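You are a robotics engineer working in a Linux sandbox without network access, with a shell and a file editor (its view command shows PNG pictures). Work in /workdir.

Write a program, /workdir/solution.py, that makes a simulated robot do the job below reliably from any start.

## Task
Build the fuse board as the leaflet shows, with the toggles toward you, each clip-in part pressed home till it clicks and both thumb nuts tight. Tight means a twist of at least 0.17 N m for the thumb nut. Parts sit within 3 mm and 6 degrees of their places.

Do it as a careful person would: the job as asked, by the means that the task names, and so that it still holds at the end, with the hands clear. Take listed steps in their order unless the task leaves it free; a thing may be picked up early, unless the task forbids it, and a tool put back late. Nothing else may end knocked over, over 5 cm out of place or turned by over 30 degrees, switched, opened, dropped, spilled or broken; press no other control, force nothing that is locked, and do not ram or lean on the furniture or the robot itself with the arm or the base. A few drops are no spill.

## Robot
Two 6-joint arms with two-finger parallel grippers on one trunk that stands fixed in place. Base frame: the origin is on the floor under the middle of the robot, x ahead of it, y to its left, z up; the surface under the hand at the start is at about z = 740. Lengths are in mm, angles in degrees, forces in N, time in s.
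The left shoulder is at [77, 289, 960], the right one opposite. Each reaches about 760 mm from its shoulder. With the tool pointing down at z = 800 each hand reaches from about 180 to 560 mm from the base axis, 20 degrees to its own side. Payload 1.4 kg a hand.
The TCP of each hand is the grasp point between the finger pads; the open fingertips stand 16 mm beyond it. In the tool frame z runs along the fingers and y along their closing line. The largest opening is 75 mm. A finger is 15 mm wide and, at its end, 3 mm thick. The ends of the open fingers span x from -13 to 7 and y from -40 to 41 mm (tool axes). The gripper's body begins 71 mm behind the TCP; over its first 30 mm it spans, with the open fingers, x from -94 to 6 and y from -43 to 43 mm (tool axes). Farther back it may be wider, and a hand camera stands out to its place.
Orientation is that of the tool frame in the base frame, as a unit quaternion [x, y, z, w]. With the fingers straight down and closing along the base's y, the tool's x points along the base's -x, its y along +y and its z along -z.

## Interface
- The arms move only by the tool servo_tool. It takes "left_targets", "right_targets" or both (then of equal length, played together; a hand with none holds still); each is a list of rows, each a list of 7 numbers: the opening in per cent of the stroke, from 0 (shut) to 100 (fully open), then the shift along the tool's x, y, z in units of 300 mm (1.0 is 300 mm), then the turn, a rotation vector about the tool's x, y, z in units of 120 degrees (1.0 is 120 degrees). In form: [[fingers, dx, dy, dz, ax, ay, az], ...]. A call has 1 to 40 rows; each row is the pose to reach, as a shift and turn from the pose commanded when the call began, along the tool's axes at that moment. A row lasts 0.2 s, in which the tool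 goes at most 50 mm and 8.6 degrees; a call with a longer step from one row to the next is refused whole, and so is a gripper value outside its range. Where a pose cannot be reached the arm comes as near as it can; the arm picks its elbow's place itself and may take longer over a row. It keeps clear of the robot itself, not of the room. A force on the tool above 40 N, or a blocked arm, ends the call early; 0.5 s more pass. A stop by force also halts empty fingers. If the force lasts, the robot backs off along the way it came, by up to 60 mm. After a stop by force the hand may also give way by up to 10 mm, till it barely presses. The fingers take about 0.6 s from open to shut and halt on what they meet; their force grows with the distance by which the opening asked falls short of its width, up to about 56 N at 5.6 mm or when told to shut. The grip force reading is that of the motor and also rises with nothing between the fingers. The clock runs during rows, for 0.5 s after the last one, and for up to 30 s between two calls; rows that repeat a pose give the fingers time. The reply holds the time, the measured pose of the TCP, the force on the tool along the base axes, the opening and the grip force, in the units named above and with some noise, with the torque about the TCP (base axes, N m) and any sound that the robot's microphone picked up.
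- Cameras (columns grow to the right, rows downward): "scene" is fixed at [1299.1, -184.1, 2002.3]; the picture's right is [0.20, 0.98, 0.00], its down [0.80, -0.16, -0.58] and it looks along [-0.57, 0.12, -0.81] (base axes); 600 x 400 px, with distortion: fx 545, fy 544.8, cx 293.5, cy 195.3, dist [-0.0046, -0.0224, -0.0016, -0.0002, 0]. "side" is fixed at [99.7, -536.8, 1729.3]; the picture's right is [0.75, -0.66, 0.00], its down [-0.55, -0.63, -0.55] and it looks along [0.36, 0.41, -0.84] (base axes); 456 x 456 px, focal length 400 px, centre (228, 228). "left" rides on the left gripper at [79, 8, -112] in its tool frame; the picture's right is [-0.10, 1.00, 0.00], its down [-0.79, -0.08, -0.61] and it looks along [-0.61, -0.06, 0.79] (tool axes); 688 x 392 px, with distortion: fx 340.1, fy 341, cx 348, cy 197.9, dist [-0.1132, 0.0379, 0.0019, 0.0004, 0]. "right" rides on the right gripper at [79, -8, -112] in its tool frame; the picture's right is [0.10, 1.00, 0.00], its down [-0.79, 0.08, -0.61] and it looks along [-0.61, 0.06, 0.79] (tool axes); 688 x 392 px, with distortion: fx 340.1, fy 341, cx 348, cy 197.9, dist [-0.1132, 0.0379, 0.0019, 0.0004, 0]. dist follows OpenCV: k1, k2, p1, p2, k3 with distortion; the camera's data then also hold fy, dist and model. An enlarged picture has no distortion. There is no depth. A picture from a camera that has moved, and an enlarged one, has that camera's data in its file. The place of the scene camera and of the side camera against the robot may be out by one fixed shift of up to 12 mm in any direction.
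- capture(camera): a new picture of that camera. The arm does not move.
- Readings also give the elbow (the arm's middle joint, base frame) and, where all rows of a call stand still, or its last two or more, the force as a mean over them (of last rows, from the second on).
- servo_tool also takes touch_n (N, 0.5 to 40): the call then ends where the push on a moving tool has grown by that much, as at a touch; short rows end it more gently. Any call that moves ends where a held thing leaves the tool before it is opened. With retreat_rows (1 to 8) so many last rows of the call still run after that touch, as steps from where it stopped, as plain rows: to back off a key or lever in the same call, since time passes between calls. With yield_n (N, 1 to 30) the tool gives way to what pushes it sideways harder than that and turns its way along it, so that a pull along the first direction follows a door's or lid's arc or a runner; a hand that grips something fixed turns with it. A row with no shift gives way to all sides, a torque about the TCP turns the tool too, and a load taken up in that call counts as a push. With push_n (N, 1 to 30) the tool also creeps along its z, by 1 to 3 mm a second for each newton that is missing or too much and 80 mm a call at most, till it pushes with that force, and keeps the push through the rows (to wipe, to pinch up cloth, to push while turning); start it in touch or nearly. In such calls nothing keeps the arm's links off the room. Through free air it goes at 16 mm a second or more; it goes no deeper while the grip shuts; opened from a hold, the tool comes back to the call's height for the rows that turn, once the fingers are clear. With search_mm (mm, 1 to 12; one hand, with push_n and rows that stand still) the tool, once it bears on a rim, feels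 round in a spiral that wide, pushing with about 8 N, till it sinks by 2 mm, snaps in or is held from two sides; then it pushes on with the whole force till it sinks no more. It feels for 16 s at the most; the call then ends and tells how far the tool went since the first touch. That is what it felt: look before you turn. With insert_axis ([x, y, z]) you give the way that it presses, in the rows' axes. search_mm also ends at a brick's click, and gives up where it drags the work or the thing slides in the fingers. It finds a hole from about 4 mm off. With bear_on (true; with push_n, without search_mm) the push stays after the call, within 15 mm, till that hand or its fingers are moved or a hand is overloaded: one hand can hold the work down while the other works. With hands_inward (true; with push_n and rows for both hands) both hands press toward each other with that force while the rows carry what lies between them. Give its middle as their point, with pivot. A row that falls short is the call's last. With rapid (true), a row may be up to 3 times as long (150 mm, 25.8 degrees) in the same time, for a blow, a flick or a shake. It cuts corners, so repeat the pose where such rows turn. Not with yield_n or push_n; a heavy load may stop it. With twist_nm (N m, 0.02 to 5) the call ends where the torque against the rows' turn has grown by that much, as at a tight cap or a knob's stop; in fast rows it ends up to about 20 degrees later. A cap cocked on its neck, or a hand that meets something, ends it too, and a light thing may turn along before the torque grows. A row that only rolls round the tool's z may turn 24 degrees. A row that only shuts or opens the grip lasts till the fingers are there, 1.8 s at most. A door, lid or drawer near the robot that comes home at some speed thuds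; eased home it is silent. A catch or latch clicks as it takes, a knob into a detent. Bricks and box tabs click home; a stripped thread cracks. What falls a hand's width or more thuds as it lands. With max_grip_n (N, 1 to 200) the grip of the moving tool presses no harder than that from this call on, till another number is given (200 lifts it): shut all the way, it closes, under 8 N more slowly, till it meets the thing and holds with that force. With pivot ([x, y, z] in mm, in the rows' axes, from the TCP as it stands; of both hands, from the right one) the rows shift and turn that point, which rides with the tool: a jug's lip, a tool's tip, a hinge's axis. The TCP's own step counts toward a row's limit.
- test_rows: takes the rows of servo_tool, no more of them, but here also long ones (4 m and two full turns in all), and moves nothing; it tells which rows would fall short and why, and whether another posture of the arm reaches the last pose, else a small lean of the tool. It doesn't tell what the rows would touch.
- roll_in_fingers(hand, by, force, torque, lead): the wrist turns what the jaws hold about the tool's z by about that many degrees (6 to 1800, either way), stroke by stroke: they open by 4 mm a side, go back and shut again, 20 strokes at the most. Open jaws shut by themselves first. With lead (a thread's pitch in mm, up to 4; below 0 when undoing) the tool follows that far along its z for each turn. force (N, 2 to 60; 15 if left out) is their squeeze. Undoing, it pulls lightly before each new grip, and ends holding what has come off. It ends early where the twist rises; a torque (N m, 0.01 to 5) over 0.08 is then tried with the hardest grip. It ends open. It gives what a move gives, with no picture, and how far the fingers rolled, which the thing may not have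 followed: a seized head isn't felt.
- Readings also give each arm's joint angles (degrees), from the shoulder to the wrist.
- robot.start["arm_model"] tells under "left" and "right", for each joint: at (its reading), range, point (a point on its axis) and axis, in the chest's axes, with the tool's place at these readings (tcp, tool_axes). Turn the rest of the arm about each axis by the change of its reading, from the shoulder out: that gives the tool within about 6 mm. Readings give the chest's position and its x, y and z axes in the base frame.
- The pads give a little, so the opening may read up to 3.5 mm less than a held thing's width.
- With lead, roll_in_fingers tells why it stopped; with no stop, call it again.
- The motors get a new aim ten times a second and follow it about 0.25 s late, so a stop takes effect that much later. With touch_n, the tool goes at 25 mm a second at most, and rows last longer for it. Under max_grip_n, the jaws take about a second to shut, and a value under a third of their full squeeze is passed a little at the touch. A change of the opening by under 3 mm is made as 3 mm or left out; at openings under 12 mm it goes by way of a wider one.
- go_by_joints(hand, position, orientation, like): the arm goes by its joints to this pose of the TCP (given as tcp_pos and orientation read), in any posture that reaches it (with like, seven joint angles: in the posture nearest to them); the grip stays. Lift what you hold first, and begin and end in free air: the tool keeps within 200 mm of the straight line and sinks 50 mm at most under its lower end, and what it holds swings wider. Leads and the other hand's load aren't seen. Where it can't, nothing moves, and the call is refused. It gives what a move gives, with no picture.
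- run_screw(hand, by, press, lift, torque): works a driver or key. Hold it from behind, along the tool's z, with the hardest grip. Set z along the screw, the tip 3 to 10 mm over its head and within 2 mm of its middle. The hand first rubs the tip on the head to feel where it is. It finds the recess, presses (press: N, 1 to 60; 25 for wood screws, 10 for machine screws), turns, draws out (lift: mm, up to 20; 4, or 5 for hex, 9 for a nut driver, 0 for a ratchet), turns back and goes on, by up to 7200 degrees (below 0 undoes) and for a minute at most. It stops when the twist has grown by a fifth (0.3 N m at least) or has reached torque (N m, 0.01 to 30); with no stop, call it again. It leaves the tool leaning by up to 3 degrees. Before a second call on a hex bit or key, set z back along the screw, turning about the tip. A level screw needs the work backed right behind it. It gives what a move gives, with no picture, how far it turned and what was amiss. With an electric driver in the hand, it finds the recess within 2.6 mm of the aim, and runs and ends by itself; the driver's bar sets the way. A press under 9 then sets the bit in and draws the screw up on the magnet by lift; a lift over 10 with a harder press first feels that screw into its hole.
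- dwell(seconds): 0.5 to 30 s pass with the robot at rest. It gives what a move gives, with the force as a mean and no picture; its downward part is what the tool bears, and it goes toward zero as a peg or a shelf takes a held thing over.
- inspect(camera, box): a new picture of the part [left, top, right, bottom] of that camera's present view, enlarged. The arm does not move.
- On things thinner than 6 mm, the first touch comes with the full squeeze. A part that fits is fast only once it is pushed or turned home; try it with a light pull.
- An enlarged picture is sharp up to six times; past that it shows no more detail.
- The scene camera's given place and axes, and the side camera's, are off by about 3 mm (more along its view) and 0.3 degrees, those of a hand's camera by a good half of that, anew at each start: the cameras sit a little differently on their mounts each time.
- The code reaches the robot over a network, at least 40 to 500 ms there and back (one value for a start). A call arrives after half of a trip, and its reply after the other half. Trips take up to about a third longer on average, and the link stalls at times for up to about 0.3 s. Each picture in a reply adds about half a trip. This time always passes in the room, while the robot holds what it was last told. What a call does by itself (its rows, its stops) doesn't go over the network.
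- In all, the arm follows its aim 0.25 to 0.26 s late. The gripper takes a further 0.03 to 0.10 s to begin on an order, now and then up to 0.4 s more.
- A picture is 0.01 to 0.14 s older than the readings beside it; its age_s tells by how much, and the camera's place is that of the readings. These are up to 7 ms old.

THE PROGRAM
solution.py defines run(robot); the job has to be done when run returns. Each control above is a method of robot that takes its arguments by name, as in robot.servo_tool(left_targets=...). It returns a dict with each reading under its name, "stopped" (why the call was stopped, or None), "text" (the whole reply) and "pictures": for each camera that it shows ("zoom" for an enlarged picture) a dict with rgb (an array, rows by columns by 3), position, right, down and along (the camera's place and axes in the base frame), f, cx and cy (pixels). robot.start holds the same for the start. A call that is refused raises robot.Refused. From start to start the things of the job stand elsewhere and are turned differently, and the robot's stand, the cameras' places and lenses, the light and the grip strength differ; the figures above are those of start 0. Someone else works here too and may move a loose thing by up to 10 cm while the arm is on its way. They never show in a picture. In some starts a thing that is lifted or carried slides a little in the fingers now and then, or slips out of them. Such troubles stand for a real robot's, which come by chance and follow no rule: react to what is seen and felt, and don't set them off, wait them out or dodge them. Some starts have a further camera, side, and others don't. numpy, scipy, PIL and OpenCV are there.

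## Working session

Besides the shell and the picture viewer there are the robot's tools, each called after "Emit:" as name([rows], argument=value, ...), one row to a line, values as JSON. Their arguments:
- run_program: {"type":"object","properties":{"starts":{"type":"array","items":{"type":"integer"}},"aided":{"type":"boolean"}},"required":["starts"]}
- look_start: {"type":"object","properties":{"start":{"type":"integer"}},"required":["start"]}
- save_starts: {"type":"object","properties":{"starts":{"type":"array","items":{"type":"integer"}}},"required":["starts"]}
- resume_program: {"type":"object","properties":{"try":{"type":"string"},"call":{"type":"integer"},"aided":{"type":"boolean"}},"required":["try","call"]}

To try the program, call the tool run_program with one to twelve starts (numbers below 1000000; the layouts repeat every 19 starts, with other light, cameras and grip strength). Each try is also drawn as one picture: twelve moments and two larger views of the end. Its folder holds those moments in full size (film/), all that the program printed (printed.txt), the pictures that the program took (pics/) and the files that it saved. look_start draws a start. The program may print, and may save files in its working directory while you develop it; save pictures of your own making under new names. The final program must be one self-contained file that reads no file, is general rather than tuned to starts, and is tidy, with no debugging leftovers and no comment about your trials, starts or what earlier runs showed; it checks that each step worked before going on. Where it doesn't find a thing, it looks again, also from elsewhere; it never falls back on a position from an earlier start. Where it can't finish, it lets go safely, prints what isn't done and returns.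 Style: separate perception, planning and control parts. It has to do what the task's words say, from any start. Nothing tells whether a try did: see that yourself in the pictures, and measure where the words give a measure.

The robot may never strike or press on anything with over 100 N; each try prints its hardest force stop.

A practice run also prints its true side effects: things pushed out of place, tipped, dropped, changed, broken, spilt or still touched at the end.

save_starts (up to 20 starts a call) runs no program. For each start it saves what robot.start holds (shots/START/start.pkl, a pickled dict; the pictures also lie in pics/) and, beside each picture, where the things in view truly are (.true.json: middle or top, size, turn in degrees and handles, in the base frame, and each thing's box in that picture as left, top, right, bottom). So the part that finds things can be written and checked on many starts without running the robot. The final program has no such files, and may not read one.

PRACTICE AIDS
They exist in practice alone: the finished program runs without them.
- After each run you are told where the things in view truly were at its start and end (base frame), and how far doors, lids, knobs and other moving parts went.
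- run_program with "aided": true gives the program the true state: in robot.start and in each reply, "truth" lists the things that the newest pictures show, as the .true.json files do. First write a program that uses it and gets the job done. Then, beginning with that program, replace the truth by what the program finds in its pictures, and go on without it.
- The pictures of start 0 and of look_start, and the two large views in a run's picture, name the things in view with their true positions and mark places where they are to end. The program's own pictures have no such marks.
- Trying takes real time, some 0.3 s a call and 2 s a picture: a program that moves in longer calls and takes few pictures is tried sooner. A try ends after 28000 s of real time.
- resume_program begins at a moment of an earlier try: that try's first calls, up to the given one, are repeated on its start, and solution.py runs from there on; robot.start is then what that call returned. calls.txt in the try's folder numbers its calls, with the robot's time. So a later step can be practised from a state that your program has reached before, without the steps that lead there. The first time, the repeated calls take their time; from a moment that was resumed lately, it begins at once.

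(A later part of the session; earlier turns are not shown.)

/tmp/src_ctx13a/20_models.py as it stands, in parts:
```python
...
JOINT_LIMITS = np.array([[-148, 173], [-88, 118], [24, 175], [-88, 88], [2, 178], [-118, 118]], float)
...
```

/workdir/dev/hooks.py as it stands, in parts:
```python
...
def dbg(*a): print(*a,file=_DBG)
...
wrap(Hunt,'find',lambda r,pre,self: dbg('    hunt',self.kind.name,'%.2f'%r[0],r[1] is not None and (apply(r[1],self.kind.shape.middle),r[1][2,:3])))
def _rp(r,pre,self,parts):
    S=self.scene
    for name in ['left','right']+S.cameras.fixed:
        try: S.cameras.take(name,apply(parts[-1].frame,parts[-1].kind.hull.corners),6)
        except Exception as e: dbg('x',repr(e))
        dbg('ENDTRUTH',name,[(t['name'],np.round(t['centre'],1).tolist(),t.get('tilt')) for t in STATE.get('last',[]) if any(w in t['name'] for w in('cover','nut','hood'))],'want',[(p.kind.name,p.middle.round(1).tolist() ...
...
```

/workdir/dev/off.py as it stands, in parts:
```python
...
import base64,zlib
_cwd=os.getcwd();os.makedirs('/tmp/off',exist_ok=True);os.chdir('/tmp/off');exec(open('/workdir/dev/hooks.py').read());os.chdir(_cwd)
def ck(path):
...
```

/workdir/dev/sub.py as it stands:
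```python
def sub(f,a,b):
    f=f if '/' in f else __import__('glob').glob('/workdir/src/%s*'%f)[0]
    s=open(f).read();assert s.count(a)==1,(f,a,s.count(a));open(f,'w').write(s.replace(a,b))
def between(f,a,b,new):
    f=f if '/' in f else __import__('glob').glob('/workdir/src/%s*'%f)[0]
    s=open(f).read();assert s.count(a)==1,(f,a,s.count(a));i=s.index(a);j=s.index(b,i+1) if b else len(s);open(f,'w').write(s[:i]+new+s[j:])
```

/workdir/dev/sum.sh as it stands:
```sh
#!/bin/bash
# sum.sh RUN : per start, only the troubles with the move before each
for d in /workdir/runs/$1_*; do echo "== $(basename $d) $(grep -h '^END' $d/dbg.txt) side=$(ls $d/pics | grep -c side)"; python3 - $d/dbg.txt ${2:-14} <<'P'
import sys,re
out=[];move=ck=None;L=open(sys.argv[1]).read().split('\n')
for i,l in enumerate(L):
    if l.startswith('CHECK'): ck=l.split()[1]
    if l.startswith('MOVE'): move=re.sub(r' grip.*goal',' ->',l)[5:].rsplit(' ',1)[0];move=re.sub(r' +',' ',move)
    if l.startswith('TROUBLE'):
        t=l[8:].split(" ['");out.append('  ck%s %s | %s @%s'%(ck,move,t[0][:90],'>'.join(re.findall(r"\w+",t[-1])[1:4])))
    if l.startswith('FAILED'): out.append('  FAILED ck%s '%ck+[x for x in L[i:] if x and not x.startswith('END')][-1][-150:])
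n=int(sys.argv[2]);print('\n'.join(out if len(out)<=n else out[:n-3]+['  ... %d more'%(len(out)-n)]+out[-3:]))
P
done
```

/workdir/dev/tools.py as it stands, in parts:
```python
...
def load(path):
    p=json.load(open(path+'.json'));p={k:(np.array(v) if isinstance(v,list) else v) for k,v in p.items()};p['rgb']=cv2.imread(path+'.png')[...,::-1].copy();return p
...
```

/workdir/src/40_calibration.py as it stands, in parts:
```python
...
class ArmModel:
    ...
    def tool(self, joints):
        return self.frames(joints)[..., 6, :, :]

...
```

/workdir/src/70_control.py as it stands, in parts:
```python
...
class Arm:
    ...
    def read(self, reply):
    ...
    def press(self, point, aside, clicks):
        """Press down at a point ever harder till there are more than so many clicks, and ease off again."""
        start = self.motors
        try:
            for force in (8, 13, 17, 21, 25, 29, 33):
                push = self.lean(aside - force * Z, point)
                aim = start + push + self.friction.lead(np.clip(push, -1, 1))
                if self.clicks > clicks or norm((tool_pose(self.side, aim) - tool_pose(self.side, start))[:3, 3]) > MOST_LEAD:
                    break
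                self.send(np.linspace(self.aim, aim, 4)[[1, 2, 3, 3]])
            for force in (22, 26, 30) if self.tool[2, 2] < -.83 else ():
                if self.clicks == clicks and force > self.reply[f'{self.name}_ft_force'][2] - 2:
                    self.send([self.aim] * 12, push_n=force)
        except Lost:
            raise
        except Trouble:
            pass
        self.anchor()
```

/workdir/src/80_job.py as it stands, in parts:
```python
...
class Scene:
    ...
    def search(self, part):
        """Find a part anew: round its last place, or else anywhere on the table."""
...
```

```bash
cd /workdir && dev/sum.sh 062 12 | cut -c1-210; grep -c NOSIDE runs/062_*/dbg.txt | tr '\n' ' '; for d in runs/062_*; do s=$(grep -o "heard: [^|]*" $d/dbg.txt | grep -o snap | wc -l); p=$(grep -o "heard: [^|]*" $d/dbg.txt | grep -o pop | wc -l); echo -n "$(basename $d):$s-$p "; done
```

```text
== 062_start228 ENDTRUTH left [('fuse board hood', [484.0, -1.0, 789.0], 0)] want [('hood', [484.4, 0.0, 789.0]), ('clear cover', [484.4, 0.0, 821.3]), ('thumb nut', [420.2, 111.9, 815.0]), ('thumb nut', [548.6
ENDTRUTH right [('fuse board hood', [484.0, -1.0, 789.0], 0)] want [('hood', [484.4, 0.0, 789.0]), ('clear cover', [484.4, 0.0, 821.3]), ('thumb nut', [420.2, 111.9, 815.0]), ('thumb nut', [548.6, -111.9, 815.0
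ENDTRUTH scene [('fuse board hood', [484.0, -1.0, 789.0], 0)] want [('hood', [484.4, 0.0, 789.0]), ('clear cover', [484.4, 0.0, 821.3]), ('thumb nut', [420.2, 111.9, 815.0]), ('thumb nut', [548.6, -111.9, 815.0
END rss 484 cpu 225 side=2
  ck335 end stop right set down 9.9 at [ 532. -199.] -> [ 240. -326.6 744.9] | the end stop is not where it was @attempt>carry_out>take
  ck509 blue safety switch right seat 5.2 at [ 371. -522.] -> [484.3 36. 758.6] | the blue safety switch did not click @attempt>carry_out>clip_in
  ck1342 clear cover left seat 3.5 at [467. 282.] -> [484.4 0. 807. ] | the clear cover did not click @attempt>carry_out>clip_in
== 062_start229 ENDTRUTH left [('fuse board hood', [485.0, -49.0, 789.0], 0)] want [('hood', [485.0, -49.3, 788.8]), ('clear cover', [485.0, -49.3, 821.1]), ('thumb nut', [420.5, 62.4, 814.9]), ('thumb nut', [5
ENDTRUTH right [('fuse board hood', [485.0, -49.0, 789.0], 0)] want [('hood', [485.0, -49.3, 788.8]), ('clear cover', [485.0, -49.3, 821.1]), ('thumb nut', [420.5, 62.4, 814.9]), ('thumb nut', [549.4, -161.1, 8
ENDTRUTH scene [('fuse board hood', [485.0, -49.0, 789.0], 0)] want [('hood', [485.0, -49.3, 788.8]), ('clear cover', [485.0, -49.3, 821.1]), ('thumb nut', [420.5, 62.4, 814.9]), ('thumb nut', [549.4, -161.1, 8
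END rss 491 cpu 221 side=2
  ck265 grommet right seat 6.3 at [523. 132.] -> [552.9 -49.1 756.8] | the grommet did not click @attempt>carry_out>clip_in
  ck291 grommet right seat 4.8 at [552. -52.] -> [552.9 -49.1 756.8] | the grommet did not click @attempt>carry_out>clip_in
  ck561 blue safety switch right seat 5.2 at [ 514. -577.] -> [484.8 -13.4 758.4] | the blue safety switch did not click @attempt>carry_out>clip_in
== 062_start230 ENDTRUTH left [('fuse board hood', [484.0, 51.0, 789.0], 0)] want [('thumb nut', [420.9, 162.1, 815.1]), ('thumb nut', [548.9, -61.9, 815.0]), ('hood', [484.9, 50.1, 789.0]), ('clear cover', [48
ENDTRUTH right [('fuse board hood', [484.0, 51.0, 789.0], 0)] want [('thumb nut', [420.9, 162.1, 815.1]), ('thumb nut', [548.9, -61.9, 815.0]), ('hood', [484.9, 50.1, 789.0]), ('clear cover', [484.9, 50.1, 821.
ENDTRUTH scene [('fuse board hood', [484.0, 51.0, 789.0], 0)] want [('thumb nut', [420.9, 162.1, 815.1]), ('thumb nut', [548.9, -61.9, 815.0]), ('hood', [484.9, 50.1, 789.0]), ('clear cover', [484.9, 50.1, 821.
END rss 488 cpu 407 side=2
  ck262 grommet left seat 6.0 at [392. 225.] -> [552.9 -9.9 757. ] | the grommet did not click @attempt>carry_out>clip_in
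  ck288 grommet left seat 5.0 at [556. -8.] -> [552.9 -9.9 757. ] | the grommet did not click @attempt>carry_out>clip_in
  ck330 grommet right seat 5.6 at [ 346. -209.] -> [552.9 -9.9 757. ] | the grommet did not click @attempt>carry_out>clip_in
  ck349 grommet right seat 5.0 at [551. -13.] -> [552.9 -9.9 757. ] | the grommet did not click @attempt>carry_out>clip_in
  ck366 grommet right seat 6.6 at [551. -10.] -> [552.9 -9.9 757. ] | the grommet did not click @attempt>carry_out>clip_in
  ck645 blue safety switch right seat 4.8 at [ 288. -371.] -> [484.8 86.1 758.6] | the blue safety switch did not click @attempt>carry_out>clip_in
  ck842 orange breaker right seat 4.3 at [ 464. -445.] -> [484.9 41.1 758.6] | the orange breaker did not click @attempt>carry_out>clip_in
  ck1195 clear cover left set down 2.0 at [527. 332.] -> [282.8 -24.9 740. ] | the left hand does not get to the part @attempt>carry_out>take
  ck1296 clear cover left set down 2.5 at [522. 334.] -> [282.8 -24.9 740. ] | the clear cover was not between the fingers @attempt>carry_out>take
  ... 2 more
  ck1863 thumb nut right screw down 6.0 at [549. -62.] -> [548.9 -61.9 807. ] | no way to move a part was found @attempt
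  ck1906 clear cover left seat 3.0 at [498. 323.] -> [484.9 50.1 807. ] | the clear cover does not sit in the fingers as it should @attempt>carry_out>clip_in
  ck1922 clear cover left seat 7.0 at [481. 48.] -> [484.9 50.1 807. ] | the clear cover does not sit in the fingers as it should @attempt>carry_out>clip_in
== 062_start231 ENDTRUTH left [('fuse board hood', [535.0, 1.0, 789.0], 0)] want [('clear cover', [534.7, 0.5, 821.2]), ('thumb nut', [598.7, -111.5, 815.2]), ('thumb nut', [470.7, 112.4, 814.6]), ('hood', [534
ENDTRUTH right [('fuse board hood', [535.0, 1.0, 789.0], 0)] want [('clear cover', [534.7, 0.5, 821.2]), ('thumb nut', [598.7, -111.5, 815.2]), ('thumb nut', [470.7, 112.4, 814.6]), ('hood', [534.8, 0.4, 788.9]
ENDTRUTH scene [('fuse board hood', [535.0, 1.0, 789.0], 0)] want [('clear cover', [534.7, 0.5, 821.2]), ('thumb nut', [598.7, -111.5, 815.2]), ('thumb nut', [470.7, 112.4, 814.6]), ('hood', [534.8, 0.4, 788.9]
ENDTRUTH side [('fuse board hood', [535.0, 1.0, 789.0], 0)] want [('clear cover', [534.7, 0.5, 821.2]), ('thumb nut', [598.7, -111.5, 815.2]), ('thumb nut', [470.7, 112.4, 814.6]), ('hood', [534.8, 0.4, 788.9])
END rss 490 cpu 301 side=2
  ck111 blue terminal bar left seat 3.8 at [342. 2.] -> [462.8 46.4 756.7] | the blue terminal bar did not click @attempt>carry_out>clip_in
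  ck342 grommet left set down 13.2 at [696. 119.] -> [311.1 201.4 740. ] | the grommet has slipped from the fingers @attempt>carry_out>set_down
  ck367 grommet left drag 34.2 at [671. 50.] -> [669.8 146.7 761.1] | the grommet did not follow the fingers @attempt>carry_out>drag
  ck474 grommet right seat 6.2 at [ 379. -114.] -> [602.8 -59.6 757.1] | the grommet did not click @attempt>carry_out>clip_in
  ck494 grommet right seat 7.6 at [604. -61.] -> [602.8 -59.6 757.1] | the grommet did not click @attempt>carry_out>clip_in
  ck539 grommet left seat 8.9 at [310. 131.] -> [602.8 -59.6 757.1] | the grommet did not click @attempt>carry_out>clip_in
  ck582 end stop left set down 7.3 at [ 407. -188.] -> [286.1 355.8 740. ] | the end stop does not sit in the fingers as it should @attempt>carry_out>take
  ck761 blue safety switch right seat 4.9 at [ 304. -246.] -> [534.8 36.4 758.4] | the blue safety switch did not click @attempt>carry_out>clip_in
  ck908 orange breaker right seat 5.5 at [ 546. -256.] -> [534.8 -8.6 758.5] | the orange breaker did not click @attempt>carry_out>clip_in
  ... 3 more
  ck1286 hood left set down 6.0 at [647. 351.] -> [522.6 275.4 740. ] | the hood lies otherwise than was thought @attempt>carry_out>take
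  ck1333 hood left seat 1.9 at [451. 276.] -> [534.8 0.4 756.9] | the hood did not go down @attempt>carry_out>lay_on
  ck1769 clear cover left seat 4.8 at [445. 505.] -> [534.7 0.4 806.9] | the clear cover did not click @attempt>carry_out>clip_in
== 062_start232 ENDTRUTH left [('fuse board hood', [485.0, -51.0, 789.0], 0)] want [('hood', [484.9, -50.9, 789.0]), ('clear cover', [484.9, -50.8, 821.2]), ('thumb nut', [548.6, -163.0, 815.3]), ('thumb nut', 
ENDTRUTH right [('fuse board hood', [485.0, -51.0, 789.0], 0)] want [('hood', [484.9, -50.9, 789.0]), ('clear cover', [484.9, -50.8, 821.2]), ('thumb nut', [548.6, -163.0, 815.3]), ('thumb nut', [421.1, 61.3, 8
ENDTRUTH scene [('fuse board hood', [485.0, -51.0, 789.0], 0)] want [('hood', [484.9, -50.9, 789.0]), ('clear cover', [484.9, -50.8, 821.2]), ('thumb nut', [548.6, -163.0, 815.3]), ('thumb nut', [421.1, 61.3, 8
END rss 419 cpu 203 side=2
  ck148 green terminal bar right hand over 10.1 at [ 315. -428.] -> [374.9 71.7 953. ] | the green terminal bar is not where it was @attempt>carry_out>take
  ck296 end stop left set down 7.1 at [313. -56.] -> [292.6 239. 744.9] | the end stop lies otherwise than was thought @attempt>carry_out>take
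  ck637 yellow breaker right set down 5.4 at [ 723. -486.] -> [ 464.1 -405. 740. ] | the yellow breaker does not sit in the fingers as it should @attempt>carry_out>take
  ck651 yellow breaker right set down 3.8 at [ 721. -487.] -> [ 394.1 -475. 740. ] | the yellow breaker does not sit in the fingers as it should @attempt>carry_out>set_down
  ck979 thumb nut right seat 4.2 at [324. 34.] -> [ 548.6 -163. 807.3] | the thumb nut cannot be held still over its seat @attempt>carry_out>start_nut
  ck1033 thumb nut right seat 4.7 at [ 546. -160.] -> [ 548.6 -163. 807.3] | the thumb nut cannot be held still over its seat @attempt>carry_out>start_nut
  ck1282 clear cover left seat 4.4 at [467. 349.] -> [484.9 -50.8 807. ] | the clear cover did not click @attempt>carry_out>clip_in
== 062_start234 ENDTRUTH left [('fuse board hood', [484.0, 1.0, 789.0], 0)] want [('hood', [484.3, 0.8, 789.0]), ('clear cover', [484.3, 0.8, 821.2]), ('thumb nut', [420.2, 112.8, 815.0]), ('thumb nut', [548.4,
ENDTRUTH right [('fuse board hood', [484.0, 1.0, 789.0], 0)] want [('hood', [484.3, 0.8, 789.0]), ('clear cover', [484.3, 0.8, 821.2]), ('thumb nut', [420.2, 112.8, 815.0]), ('thumb nut', [548.4, -111.1, 815.0]
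ENDTRUTH scene [('fuse board hood', [484.0, 1.0, 789.0], 0)] want [('hood', [484.3, 0.8, 789.0]), ('clear cover', [484.3, 0.8, 821.2]), ('thumb nut', [420.2, 112.8, 815.0]), ('thumb nut', [548.4, -111.1, 815.0]
END rss 479 cpu 163 side=2
  ck218 grommet left seat 5.9 at [656. 163.] -> [552.3 0.9 757. ] | the grommet did not click @attempt>carry_out>clip_in
  ck255 grommet left seat 7.7 at [647. 58.] -> [552.3 -59.1 757. ] | the grommet did not click @attempt>carry_out>clip_in
  ck374 red main switch right set down 7.5 at [ 586. -270.] -> [ 245.4 -386.1 757.8] | the red main switch does not sit in the fingers as it should @attempt>carry_out>take
  ck402 red main switch right seat 4.8 at [ 289. -248.] -> [484.2 72.8 758.6] | the red main switch did not click @attempt>carry_out>clip_in
  ck695 yellow breaker right set down 5.3 at [ 678. -440.] -> [ 463.5 -423.1 740. ] | the yellow breaker does not sit in the fingers as it should @attempt>carry_out>set_down
== 062_start236 ENDTRUTH left [('fuse board hood', [485.0, 0.0, 789.0], 0)] want [('hood', [484.5, 0.1, 789.1]), ('clear cover', [484.5, 0.1, 821.3]), ('thumb nut', [420.4, 112.0, 815.0]), ('thumb nut', [548.7,
ENDTRUTH right [('fuse board hood', [485.0, 0.0, 789.0], 0)] want [('hood', [484.5, 0.1, 789.1]), ('clear cover', [484.5, 0.1, 821.3]), ('thumb nut', [420.4, 112.0, 815.0]), ('thumb nut', [548.7, -111.9, 815.2]
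ENDTRUTH scene [('fuse board hood', [485.0, 0.0, 789.0], 0)] want [('hood', [484.5, 0.1, 789.1]), ('clear cover', [484.5, 0.1, 821.3]), ('thumb nut', [420.4, 112.0, 815.0]), ('thumb nut', [548.7, -111.9, 815.2]
END rss 478 cpu 193 side=2
  ck385 red main switch right hand over 6.3 at [ 464. -505.] -> [411.1 -26.5 915. ] | the red main switch has slipped from the fingers @attempt>carry_out>take
  ck505 blue safety switch right seat 4.8 at [ 359. -492.] -> [484.5 36.1 758.6] | the blue safety switch did not click @attempt>carry_out>clip_in
== 062_start237 ENDTRUTH left [('fuse board hood', [536.0, 50.0, 789.0], 0)] want [('clear cover', [534.1, 49.7, 821.3]), ('thumb nut', [470.3, 161.9, 814.8]), ('thumb nut', [597.8, -62.4, 815.2]), ('hood', [53
ENDTRUTH right [('fuse board hood', [536.0, 50.0, 789.0], 0)] want [('clear cover', [534.1, 49.7, 821.3]), ('thumb nut', [470.3, 161.9, 814.8]), ('thumb nut', [597.8, -62.4, 815.2]), ('hood', [534.1, 49.7, 789.
ENDTRUTH scene [('fuse board hood', [536.0, 50.0, 789.0], 0)] want [('clear cover', [534.1, 49.7, 821.3]), ('thumb nut', [470.3, 161.9, 814.8]), ('thumb nut', [597.8, -62.4, 815.2]), ('hood', [534.1, 49.7, 789.
END rss 582 cpu 409 side=2
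  ck122 blue terminal bar right hand over 7.0 at [322. 44.] -> [337.2 -7.5 931.1] | the blue terminal bar is not where it was @attempt>carry_out>take
  ck368 grommet left seat 7.4 at [377. 319.] -> [602. -10.5 757.1] | the grommet did not click @attempt>carry_out>clip_in
  ck417 grommet right seat 7.3 at [ 344. -207.] -> [602. -10.5 757.1] | the grommet did not click @attempt>carry_out>clip_in
  ck435 grommet right seat 9.3 at [603. -9.] -> [602. -10.5 757.1] | the grommet did not click @attempt>carry_out>clip_in
  ck549 red main switch right drag 34.3 at [ 795. -390.] -> [ 723.9 -326.5 757.8] | the red main switch did not follow the fingers @attempt>carry_out>drag
  ck739 green breaker right seat 7.5 at [ 493. -315.] -> [534.1 58.7 758.5] | the green breaker did not click @attempt>carry_out>clip_in
  ck863 black breaker right set down 6.8 at [ 531. -385.] -> [ 373.4 -304.3 740. ] | the right hand does not get to the part @attempt>carry_out>take
  ck940 black breaker right set down 7.6 at [ 667. -276.] -> [ 373.4 -444.3 740. ] | the black breaker lies otherwise than was thought @attempt>carry_out>take
  ck980 black breaker right seat 5.1 at [ 443. -447.] -> [534. 4.7 758.6] | the black breaker did not click @attempt>carry_out>clip_in
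  ... 10 more
  ck1529 hood left hand over 11.1 at [692. 507.] -> [379.9 93.8 931.1] | the left arm fell short @attempt>carry_out>hand_over
  ck1589 hood right seat 0.4 at [380. 75.] -> [534.1 49.7 757. ] | the hood did not go down @attempt>carry_out>lay_on
  ck2038 clear cover left seat 5.5 at [507. 292.] -> [534.1 49.7 807. ] | the clear cover does not sit in the fingers as it should @attempt>carry_out>clip_in
runs/062_start228/dbg.txt:1 runs/062_start229/dbg.txt:1 runs/062_start230/dbg.txt:1 runs/062_start231/dbg.txt:0 runs/062_start232/dbg.txt:1 runs/062_start234/dbg.txt:1 runs/062_start236/dbg.txt:1 runs/062_start237/dbg.txt:1 062_start228:16-0 062_start229:16-0 062_start230:16-0 062_start231:16-0 062_start232:16-0 062_start234:16-0 062_start236:16-0 062_start237:16-0 
```

```bash
cd /workdir && grep -h ENDTRUTH runs/062_start236/dbg.txt runs/062_start230/dbg.txt | cut -c1-420
```

```text
ENDTRUTH left [('fuse board hood', [485.0, 0.0, 789.0], 0)] want [('hood', [484.5, 0.1, 789.1]), ('clear cover', [484.5, 0.1, 821.3]), ('thumb nut', [420.4, 112.0, 815.0]), ('thumb nut', [548.7, -111.9, 815.2])]
ENDTRUTH right [('fuse board hood', [485.0, 0.0, 789.0], 0)] want [('hood', [484.5, 0.1, 789.1]), ('clear cover', [484.5, 0.1, 821.3]), ('thumb nut', [420.4, 112.0, 815.0]), ('thumb nut', [548.7, -111.9, 815.2])]
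ENDTRUTH scene [('fuse board hood', [485.0, 0.0, 789.0], 0)] want [('hood', [484.5, 0.1, 789.1]), ('clear cover', [484.5, 0.1, 821.3]), ('thumb nut', [420.4, 112.0, 815.0]), ('thumb nut', [548.7, -111.9, 815.2])]
ENDTRUTH left [('fuse board hood', [484.0, 51.0, 789.0], 0)] want [('thumb nut', [420.9, 162.1, 815.1]), ('thumb nut', [548.9, -61.9, 815.0]), ('hood', [484.9, 50.1, 789.0]), ('clear cover', [484.9, 50.1, 821.3])]
ENDTRUTH right [('fuse board hood', [484.0, 51.0, 789.0], 0)] want [('thumb nut', [420.9, 162.1, 815.1]), ('thumb nut', [548.9, -61.9, 815.0]), ('hood', [484.9, 50.1, 789.0]), ('clear cover', [484.9, 50.1, 821.3])]
ENDTRUTH scene [('fuse board hood', [484.0, 51.0, 789.0], 0)] want [('thumb nut', [420.9, 162.1, 815.1]), ('thumb nut', [548.9, -61.9, 815.0]), ('hood', [484.9, 50.1, 789.0]), ('clear cover', [484.9, 50.1, 821.3])]
```

```bash
cd /workdir && sed -i "s/grep -h '^END'/grep -h '^END '/" dev/sum.sh; for d in runs/062_* runs/061_*; do echo "$(basename $d) $(stat -c %y $d/pics/$(ls $d/pics | head -1) | cut -c12-19) $(stat -c %y $d/dbg.txt | cut -c12-19) $(stat -c %y $d/film.png | cut -c12-19)"; done; nproc; for r in 057 060 061 062; do echo $r $(cat runs/${r}_*/dbg.txt | grep -o "^TROUBLE the .* did not click" | sed 's/TROUBLE the //;s/ did not click//' | awk '{print $NF}' | sort | uniq -c | tr '\n' ' '); done
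```

```text
062_start228 00:00:00 05:53:22 00:00:00
062_start229 00:00:00 05:54:58 00:00:00
062_start230 00:00:00 06:09:34 00:00:00
062_start231 00:00:00 06:05:03 00:00:00
062_start232 00:00:00 05:51:34 00:00:00
062_start234 00:00:00 05:47:09 00:00:00
062_start236 00:00:00 05:53:50 00:00:00
062_start237 00:00:00 06:17:11 00:00:00
061_start200 00:00:00 04:45:45 00:00:00
061_start204 00:00:00 04:43:29 00:00:00
061_start206 00:00:00 04:46:23 00:00:00
061_start210 00:00:00 04:17:47 00:00:00
061_start214 00:00:00 04:49:23 00:00:00
061_start216 00:00:00 04:48:39 00:00:00
061_start218 00:00:00 05:01:50 00:00:00
061_start222 00:00:00 04:51:47 00:00:00
2
057 3 bar 1 cover 1 stop
060 1 bar 3 grommet 2 stop
061 1 bar 1 breaker 7 stop
062 1 bar 10 breaker 3 cover 15 grommet 6 switch
```

```bash
cd /workdir && cat dev/at.sh; for r in 062_start228 062_start229 062_start236; do echo == $r; W=150 dev/at.sh $r "blue safety switch did not click" 12 0 1; done
```

```text
#!/bin/bash
# at.sh RUN_start PATTERN [before] [after] [max] : log round a trouble, with picture numbers
grep -h -B${3:-6} -A${4:-1} -m${5:-9} "$2" /workdir/runs/$1/dbg.txt | grep -v "anchor\|settle\|CHECK" | sed "s/ \['step.*//;s/  */ /g" | cut -c1-${W:-170}
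== 062_start228
 refit [-0. -0. -0. -0. 0. 0.] TRUE-est [ 0.9 -1.7 0.2] tilt 6 yaw -90.0
 measured [ 3.4 -1.3 20.1 6.3 -0.1 0.2]
 register [-0.4 0. 0.3 0. 0.1 0.1] v114
 match right 0.61 n300 [ 0.8 -0.1 -1.6 0. -0.1 0.1] v115
 refit [-0. 0. -0. 0. -0. -0.] TRUE-est [ 0.7 -1.6 0.6] tilt 6 yaw -90.0
 measured [ 4.5 -1.3 19.6 5.9 -0.1 0. ]
 at [-2.5 -3.2 21.2 6.1 0.3 0.2] [0.5, -2.5, 0.9] 
 at [-2.6 0.2 3.4 6.8 0.2 0.2] [-0.2, -0.9, 1.6] 
 at [-0.9 2. 2.9 6.8 0.1 0. ] [-8.7, -3.5, 3.0] 
 at [-4.3 -1.7 1.2 -0.2 0.6 0.5] [-4.4, -3.6, 2.4] 
TROUBLE the blue safety switch did not click
== 062_start229
 refit [-0. 0. -0. 0. -0. -0.] TRUE-est [ 0.3 -0.4 0.3] tilt 6 yaw -90.0
 measured [ 4.3 -5.4 17.1 6. -0.1 0.2]
 register [ 0.4 -0.3 -0.2 0. 0. -0. ] v124
 match right 0.66 n296 [-0.1 -0.2 -0. 0.3 0.2 0.1] v125
 refit [-0. -0. -0. 0. 0. 0.] TRUE-est [ 0.7 -0.4 0.5] tilt 6 yaw -90.0
 measured [ 6.3 -1.6 17.9 6.2 -0.1 -0.2]
 at [-1.3 -5.9 18.3 5.8 0.1 0.2] [-5.0, -5.1, 1.2] 
 at [-1.3 -3.8 3.6 5.9 0.1 0.3] [-0.7, -1.9, 3.0] 
 at [ 0.4 1.4 2. 6.8 -0.2 0.2] [-9.6, -3.3, 4.2] 
 at [-3.3 -1.8 0.8 0.3 0.4 0.6] [-3.4, -3.1, 1.9] 
TROUBLE the blue safety switch did not click
== 062_start236
 refit [-0. 0. -0. -0. -0. 0.] TRUE-est [0.6 0.5 0.3] tilt 5 yaw -90.0
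 measured [ 6.8 -5.6 15.9 5.6 -0.4 -0. ]
 register [ 0. -0.1 0.1 -0.1 0. 0.2] v108
 match right 0.66 n344 [ 0.1 -0.1 -0.1 0.1 0.2 0. ] v109
 refit [-0. 0. -0. -0. -0. 0.] TRUE-est [ 0.7 -0. -0.3] tilt 6 yaw -90.0
 measured [ 5.1 -3.6 18.4 5.8 -0.1 -0. ]
 at [-1.2 0.9 23.6 6.5 0.3 -0.2] [-4.8, -7.1, 0.6] 
 at [-1. -1.8 4.1 6.4 0.1 -0.1] [0.0, -2.6, 4.2] 
 at [ 0.1 2.8 3.7 6.9 0.1 -0. ] [-10.0, -3.2, 0.5] 
 at [-2.9 -0.2 1.6 -0. 0.2 -0.1] [-5.7, -4.9, 0.7] 
TROUBLE the blue safety switch did not click
```

```bash
cd /workdir && python3 - <<'E'
import re,glob
for r in ('061','062'):
    print('==',r)
    for d in sorted(glob.glob('runs/%s_*'%r)):
        L=open(d+'/dbg.txt').read().split('\n');out=[]
        for i,l in enumerate(L):
            if l.startswith('MOVE'): mv=l;z=re.search(r'grip \[.*?\] \[(.*?)\]',l)[1].split()[2]
            if l.startswith('TROUBLE') and 'did not click' in l:
                a=[x for x in L[i-6:i] if 'anchor' in x or 'said' in x]
                out.append('%s z%s %s'%(mv.split()[1][:5],z,' '.join(re.sub(r'clicks.*|anchor| ','',x)[:40] for x in a)))
        print(d[-3:],' ; '.join(out)[:600])
E
diff <(sed -n '/def press/,$p' /tmp/src_ctx13a/70_control.py) <(sed -n '/def press/,$p' src/70_control.py)
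```

```text
== 061
200 
204 
206 blue z-1. [-4.9,7.4,4.1] said[185]stoppedinrow8(lefthand):thearmw [2.1,-2.6,4.9]
210 
214 
216 end z-0.7 [-8.7,-16.1,28.3] said[926]heard:pop said[927]heard:snap ; end z-0.6 [-9.0,-15.4,28.4]
218 end z-0.7 [-8.9,-15.6,29.0] ; end z-0.6 [-11.4,-16.4,27.7] ; end z-1. [3.1,-2.6,29.2] ; end z-1. said[1171]stoppedinrow12(righthand):thea [1.6,-0.3,3.2]
222 black z-1. [-0.2,-2.3,28.9] ; end z-0.6 [-4.9,-14.7,30.1]
== 062
228 blue z-0.5 [1.0,-1.8,16.5] ; clear z-0.9 [0.8,4.7,28.9]
229 gromm z-0.8 [-1.8,1.2,13.9] ; gromm z-0.8 [-1.1,-1.6,14.7] ; blue z-0.5 [1.3,-2.5,17.2]
230 gromm z-0.8 [1.6,-2.7,10.1] ; gromm z-0.8 [1.6,-3.4,12.1] ; gromm z-0.8 [0.8,1.1,10.1] ; gromm z-0.8 [-5.4,-4.4,3.8] [-3.0,-0.6,10.9] ; gromm z-0.8 [0.0,2.6,16.3] ; blue z-0.6 [-1.8,-3.0,16.3] ; orang z-0.8 [-4.0,-4.4,16.8]
231 blue z-1. [-4.6,4.4,4.9] [0.9,-0.6,30.1] ; gromm z-0.8 [-3.9,0.0,11.7] ; gromm z-0.8 [1.4,-1.9,11.8] ; gromm z-0.7 [0.8,1.5,12.1] ; blue z-0.5 [0.2,-2.1,16.5] ; orang z-0.7 [-5.0,-4.1,16.9] ; clear z-0.8 [-1.3,0.7,13.7]
232 clear z-0.8 [0.0,0.2,15.5]
234 gromm z-0.8 [-0.2,-2.2,10.0] ; gromm z-0.7 [-0.8,2.7,10.4] ; red z-0.5 [1.8,-2.2,15.9]
236 blue z-0.6 [2.4,-1.9,16.8]
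237 gromm z-0.7 said[386]stoppedinrow4(lefthand):thearmw [-0.2,0.2,2.5] ; gromm z-0.8 [-7.3,-2.0,4.3] [-4.2,-1.9,11.6] ; gromm z-0.8 [-5.4,-2.9,5.2] [-5.1,-2.9,9.6] ; green z-0.7 [1.8,-0.9,16.3] ; black z-0.7 [-0.5,-1.2,16.4] ; black z-0.7 [-3.9,-3.4,16.7] ; black z-0.7 [0.7,-1.9,16.7] ; black z-0.7 [-4.3,0.0,16.8] ; black z-0.8 [-1.1,-3.3,16.4] ; black z-0.8 [1.0,-2.7,16.2] ; yello z-0.8 [0.3,-2.1,20.1]
1,3c1,3
<     def press(self, point, aside):
<         """Press down at a point ever harder till something clicks, and ease off again."""
<         start, clicks = self.motors, self.clicks
---
>     def press(self, point, aside, clicks):
>         """Press down at a point ever harder till there are more than so many clicks, and ease off again."""
>         start = self.motors
11c11
<             for force in (22, 26, 30):
---
>             for force in (22, 26, 30) if self.tool[2, 2] < -.83 else ():
```

```bash
cd /workdir && python3 - <<'E'
exec(open('dev/sub.py').read())
sub('70',"for force in (22, 26, 30) if self.tool[2, 2] < -.83 else ():","for force in (22, 26, 30):")
sub('70',"if self.clicks == clicks and force >","if self.clicks <= clicks and force >")
s=open('dev/hooks.py').read();open('dev/hooks.py','w').write(s[:s.index('def _rp(')])
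E
dev/sum.sh 062 40 | grep -v "did not click" | awk '/start230|start231|start237/{p=1} /start232|start234|start236|start228|start229/{p=0} p' | cut -c1-200
```

```text
== 062_start230 END rss 488 cpu 407 side=2
  ck1195 clear cover left set down 2.0 at [527. 332.] -> [282.8 -24.9 740. ] | the left hand does not get to the part @attempt>carry_out>take
  ck1296 clear cover left set down 2.5 at [522. 334.] -> [282.8 -24.9 740. ] | the clear cover was not between the fingers @attempt>carry_out>take
  ck1325 hood left drag 31.9 at [636. 476.] -> [634.9 446.4 740. ] | the hood lies otherwise than was thought @attempt>carry_out>drag
  ck1330 hood left drag 32.4 at [633. 441.] -> [630. 411.5 740. ] | no way to move a part was found @attempt
  ck1863 thumb nut right screw down 6.0 at [549. -62.] -> [548.9 -61.9 807. ] | no way to move a part was found @attempt
  ck1906 clear cover left seat 3.0 at [498. 323.] -> [484.9 50.1 807. ] | the clear cover does not sit in the fingers as it should @attempt>carry_out>clip_in
  ck1922 clear cover left seat 7.0 at [481. 48.] -> [484.9 50.1 807. ] | the clear cover does not sit in the fingers as it should @attempt>carry_out>clip_in
== 062_start231 END rss 490 cpu 301 side=2
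  ck342 grommet left set down 13.2 at [696. 119.] -> [311.1 201.4 740. ] | the grommet has slipped from the fingers @attempt>carry_out>set_down
  ck367 grommet left drag 34.2 at [671. 50.] -> [669.8 146.7 761.1] | the grommet did not follow the fingers @attempt>carry_out>drag
  ck582 end stop left set down 7.3 at [ 407. -188.] -> [286.1 355.8 740. ] | the end stop does not sit in the fingers as it should @attempt>carry_out>take
  ck1242 hood left drag 23.6 at [667. 326.] -> [577.3 322.3 739.9] | the hood lies otherwise than was thought @attempt>carry_out>drag
  ck1249 hood left drag 23.2 at [672. 326.] -> [552.3 320.8 740.2] | the hood lies otherwise than was thought @attempt>carry_out>drag
  ck1253 hood left seat 3.6 at [644. 350.] -> [534.8 0.4 756.9] | stopped in row 9 (left hand): the force on the tool passed its limit at 40 N (the readings @attempt>carry_out>take
  ck1286 hood left set down 6.0 at [647. 351.] -> [522.6 275.4 740. ] | the hood lies otherwise than was thought @attempt>carry_out>take
  ck1333 hood left seat 1.9 at [451. 276.] -> [534.8 0.4 756.9] | the hood did not go down @attempt>carry_out>lay_on
== 062_start237 END rss 582 cpu 409 side=2
  ck122 blue terminal bar right hand over 7.0 at [322. 44.] -> [337.2 -7.5 931.1] | the blue terminal bar is not where it was @attempt>carry_out>take
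  ck549 red main switch right drag 34.3 at [ 795. -390.] -> [ 723.9 -326.5 757.8] | the red main switch did not follow the fingers @attempt>carry_out>drag
  ck863 black breaker right set down 6.8 at [ 531. -385.] -> [ 373.4 -304.3 740. ] | the right hand does not get to the part @attempt>carry_out>take
  ck940 black breaker right set down 7.6 at [ 667. -276.] -> [ 373.4 -444.3 740. ] | the black breaker lies otherwise than was thought @attempt>carry_out>take
  ck1070 black breaker right seat 6.5 at [ 303. -305.] -> [534. 4.7 758.6] | the black breaker cannot be brought to its seat with this grip @attempt>carry_out>clip_in
  ck1457 end stop right seat 8.0 at [ 682. -207.] -> [533.9 -45.3 758.7] | the end stop does not sit in the fingers as it should @attempt>carry_out>clip_in
  ck1501 hood left drag 25.9 at [767. 413.] -> [707.9 344.9 739.8] | stopped in row 5 (left hand): the arm was blocked (hand on something outside); the command @attempt>carry_out>drag
  ck1516 hood left drag 27.3 at [766. 415.] -> [734.9 363.5 738.6] | stopped in row 5 (left hand): the arm was blocked (hand on something outside); the command @attempt>carry_out>drag
  ck1529 hood left hand over 11.1 at [692. 507.] -> [379.9 93.8 931.1] | the left arm fell short @attempt>carry_out>hand_over
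  ck1589 hood right seat 0.4 at [380. 75.] -> [534.1 49.7 757. ] | the hood did not go down @attempt>carry_out>lay_on
  ck2038 clear cover left seat 5.5 at [507. 292.] -> [534.1 49.7 807. ] | the clear cover does not sit in the fingers as it should @attempt>carry_out>clip_in
```

```bash
cd /workdir && W=160 dev/at.sh 062_start230 "no way to move a part" 14 12 1; echo; W=150 dev/at.sh 062_start232 "thumb nut cannot be held still" 22 0 1 | grep -v register
```

```text
 reach [ 0.5 0.9 -1.4 -0.4 0.2 -0.2] q [-19. 46. 94. -4. 89. -62.]
 grip left (24,) 23.9 0.0
 hunt hood 0.52 (array([633.2, 441.3, 772. ]), array([0., 0., 1.]))
 search hood [631. 439. 771.] -> [633. 441. 772.] [0. 0. 1.] TRUE-est [ 0.8 -2.3 -0. ] tilt 0 yaw 99.0
MOVE hood left drag 32.4 at [633. 441.] grip [145.9 -1. 54.4] [ 0.1 -0.7 -0.7] [ 0.8 0.4 -0.4] 0 goal [630. 411.5 740. ] 8s
 match left 0.69 n249 [-1.9 -0.7 -2.2 0.1 0.3 0.1] v293
 reach [ 0.8 -0.4 0.6 -0. -0.1 -0.1] q [-26. 60. 72. 5. 82. -68.]
 grip left (24,) 23.9 0.0
 hunt hood 0.55 (array([630. , 401.8, 772. ]), array([0., 0., 1.]))
 search hood [627. 402. 771.] -> [630. 402. 772.] [0. 0. 1.] TRUE-est [ 1. -1.8 -0. ] tilt 0 yaw 99.0
TROUBLE no way to move a part was found
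 hunt clear cover 0.33 (array([517.2, 332.1, 765.7]), array([-0., 1., -0.]))
 hunt clear cover 0.16 (array([516.9, 331.3, 764.7]), array([0., 1., 0.]))
stock [('hoho', 627, 401), ('thnu', 433, 323), ('thnu', 256, 371)]
MOVE hood left drag 25.2 at [627. 401.] grip [ 22.4 -69.4 76. ] [ 0. -0.6 -0.8] [ 0.9 -0.2 0.2] 0 goal [567.6 390.1 739.9] 62s
 match left 0.75 n106 [ 2.7 1.4 -1.5 0. 0. 0.2] v294
 reach [-0. 0.9 -0.1 -0.4 -0.1 -0.1] q [ -8. 65. 58. 17. 91. -108.]
 grip left (24,) 24.3 0.0
 hunt hood 0.58 (array([572.4, 389.4, 772. ]), array([ 0., -0., 1.]))

 measured [-3.7 -0.7 14.9 0.1 0.3 35.4]
 match right 0.74 n356 [-0.4 0.1 0.8 -0. 0. 0.2] v225
 refit [ 0. -0. 0. 0. 0. 0.] None
 measured [-3.2 -0.3 14.3 0.1 -0.1 35.2]
 match right 0.74 n360 [-0.4 0.1 0.8 0.1 0. 0.3] v227
 refit [ 0. -0. 0. -0. -0. 0.] None
 measured [-3.7 -0.2 14.8 0.2 -0.1 35.5]
 match right 0.74 n357 [-0.4 0.1 0.8 -0.2 0. 0.2] v229
 refit [ 0. -0. 0. -0. -0. -0.] None
 measured [-2.2 -1.1 13.8 -0.2 -0.2 34.8]
 match right 0.74 n364 [-0.4 0.1 0.7 -0. 0.1 0.5] v231
 refit [ 0. -0. 0. -0. 0. -0.] None
 measured [-3.6 0.5 17.8 0.3 -0.1 35.2]
TROUBLE the thumb nut cannot be held still over its seat
```

```bash
cd /workdir && grep -B34 -m1 "thumb nut cannot be held still" runs/062_start232/dbg.txt | grep "settle\|register\| at " | sed 's/  */ /g' | cut -c1-150; grep -B34 -m2 "thumb nut cannot be held still" runs/062_start232/dbg.txt | tail -34 | grep "settle\| at " | sed 's/  */ /g' | cut -c1-150; python3 - <<'E'
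import pickle,numpy as np
exec(''.join(open(f).read() for f in sorted(__import__('glob').glob('src/*.py'))))
np.set_printoptions(precision=2,suppress=True,linewidth=200)
st=pickle.load(open('runs/062_start232/ck1033.pkl','rb'));v=st['cal'][1];print('off L',v[:6],'R',v[24:30]);print(JOINT_LIMITS.T)
d,fr,h=st['arms'][1];print(d['motors'],d['aim'],fr['band'].T)
E
for r in 057 060 061 062; do echo $r $(cat runs/${r}_*/dbg.txt | grep -c "^TROUBLE.*held still"); done
```

```text
 at [-2.9 -0.6 15. 0.3 0.1 35.3] [0.1, 0.9, 2.2] [ 14. 49. 67. 46. 77. -33.]
 register [-0.6 0.6 0.3 0.2 -0.1 0.1] v220
 settle 2 [-2.4 2.9 0.5 -0.4 -0.1 -0.4]
 register [ 0.4 0.1 0.1 0. -0.1 -0. ] v222
 settle 2 [-1.4 2.5 1.1 -0.1 0.1 -0.2]
 register [-0.1 0.1 -0.4 0.1 -0.1 -0. ] v224
 settle 2 [-2.3 2.6 0.7 -0.1 -0.1 -0.7]
 register [ 0.1 0.2 0.3 0.1 -0. 0. ] v226
 settle 2 [-0.3 2.5 1.1 0.1 0.3 -0. ]
 register [ 0.3 0. -0. 0. 0. 0.1] v228
 settle 2 [-3.4 2.2 -1.8 0. -0.1 -0.4]
 register [-0.3 -0.1 0.1 0.1 -0.1 -0. ] v230
 settle 2 [-0.1 3.2 1.3 -0.2 0.2 -0.2]
 at [ -2. 0.1 15.5 0.1 0.1 -24.8] [-0.2, -0.2, 2.5] [ 14. 49. 67. 46. 77. -34.]
 settle 2 [-0.7 2.1 1.1 -0.4 0.2 -0.4]
 settle 2 [-2.6 2.8 0.6 -0.1 0. -0.3]
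 settle 2 [ 0.5 2.3 1.9 -0.3 0.3 -0.3]
 settle 2 [-1.7 2. 0.7 -0.1 -0.2 -0.2]
 settle 2 [-1.9 3.3 0.7 -0.4 0. -0.3]
 settle 2 [ 1.4 2.8 2.7 -0.3 0.5 -0.3]
off L [-0.53  0.5   0.09 -0.85 -1.02 -4.23] R [-0.47  0.03  0.15 -0.51 -0.98 -0.82]
[[-148.  -88.   24.  -88.    2. -118.]
 [ 173.  118.  175.   88.  178.  118.]]
[ 14.56  49.45  65.41  48.03  77.51 -33.  ] [ 15.08  51.2   65.52  46.72  78.32 -32.27] [[ 0.41 -0.05 -0.56  0.06 -0.01  0.04]
 [ 0.44  0.31  0.12  1.3   0.85  0.7 ]]
057 0
060 2
061 2
062 2
```

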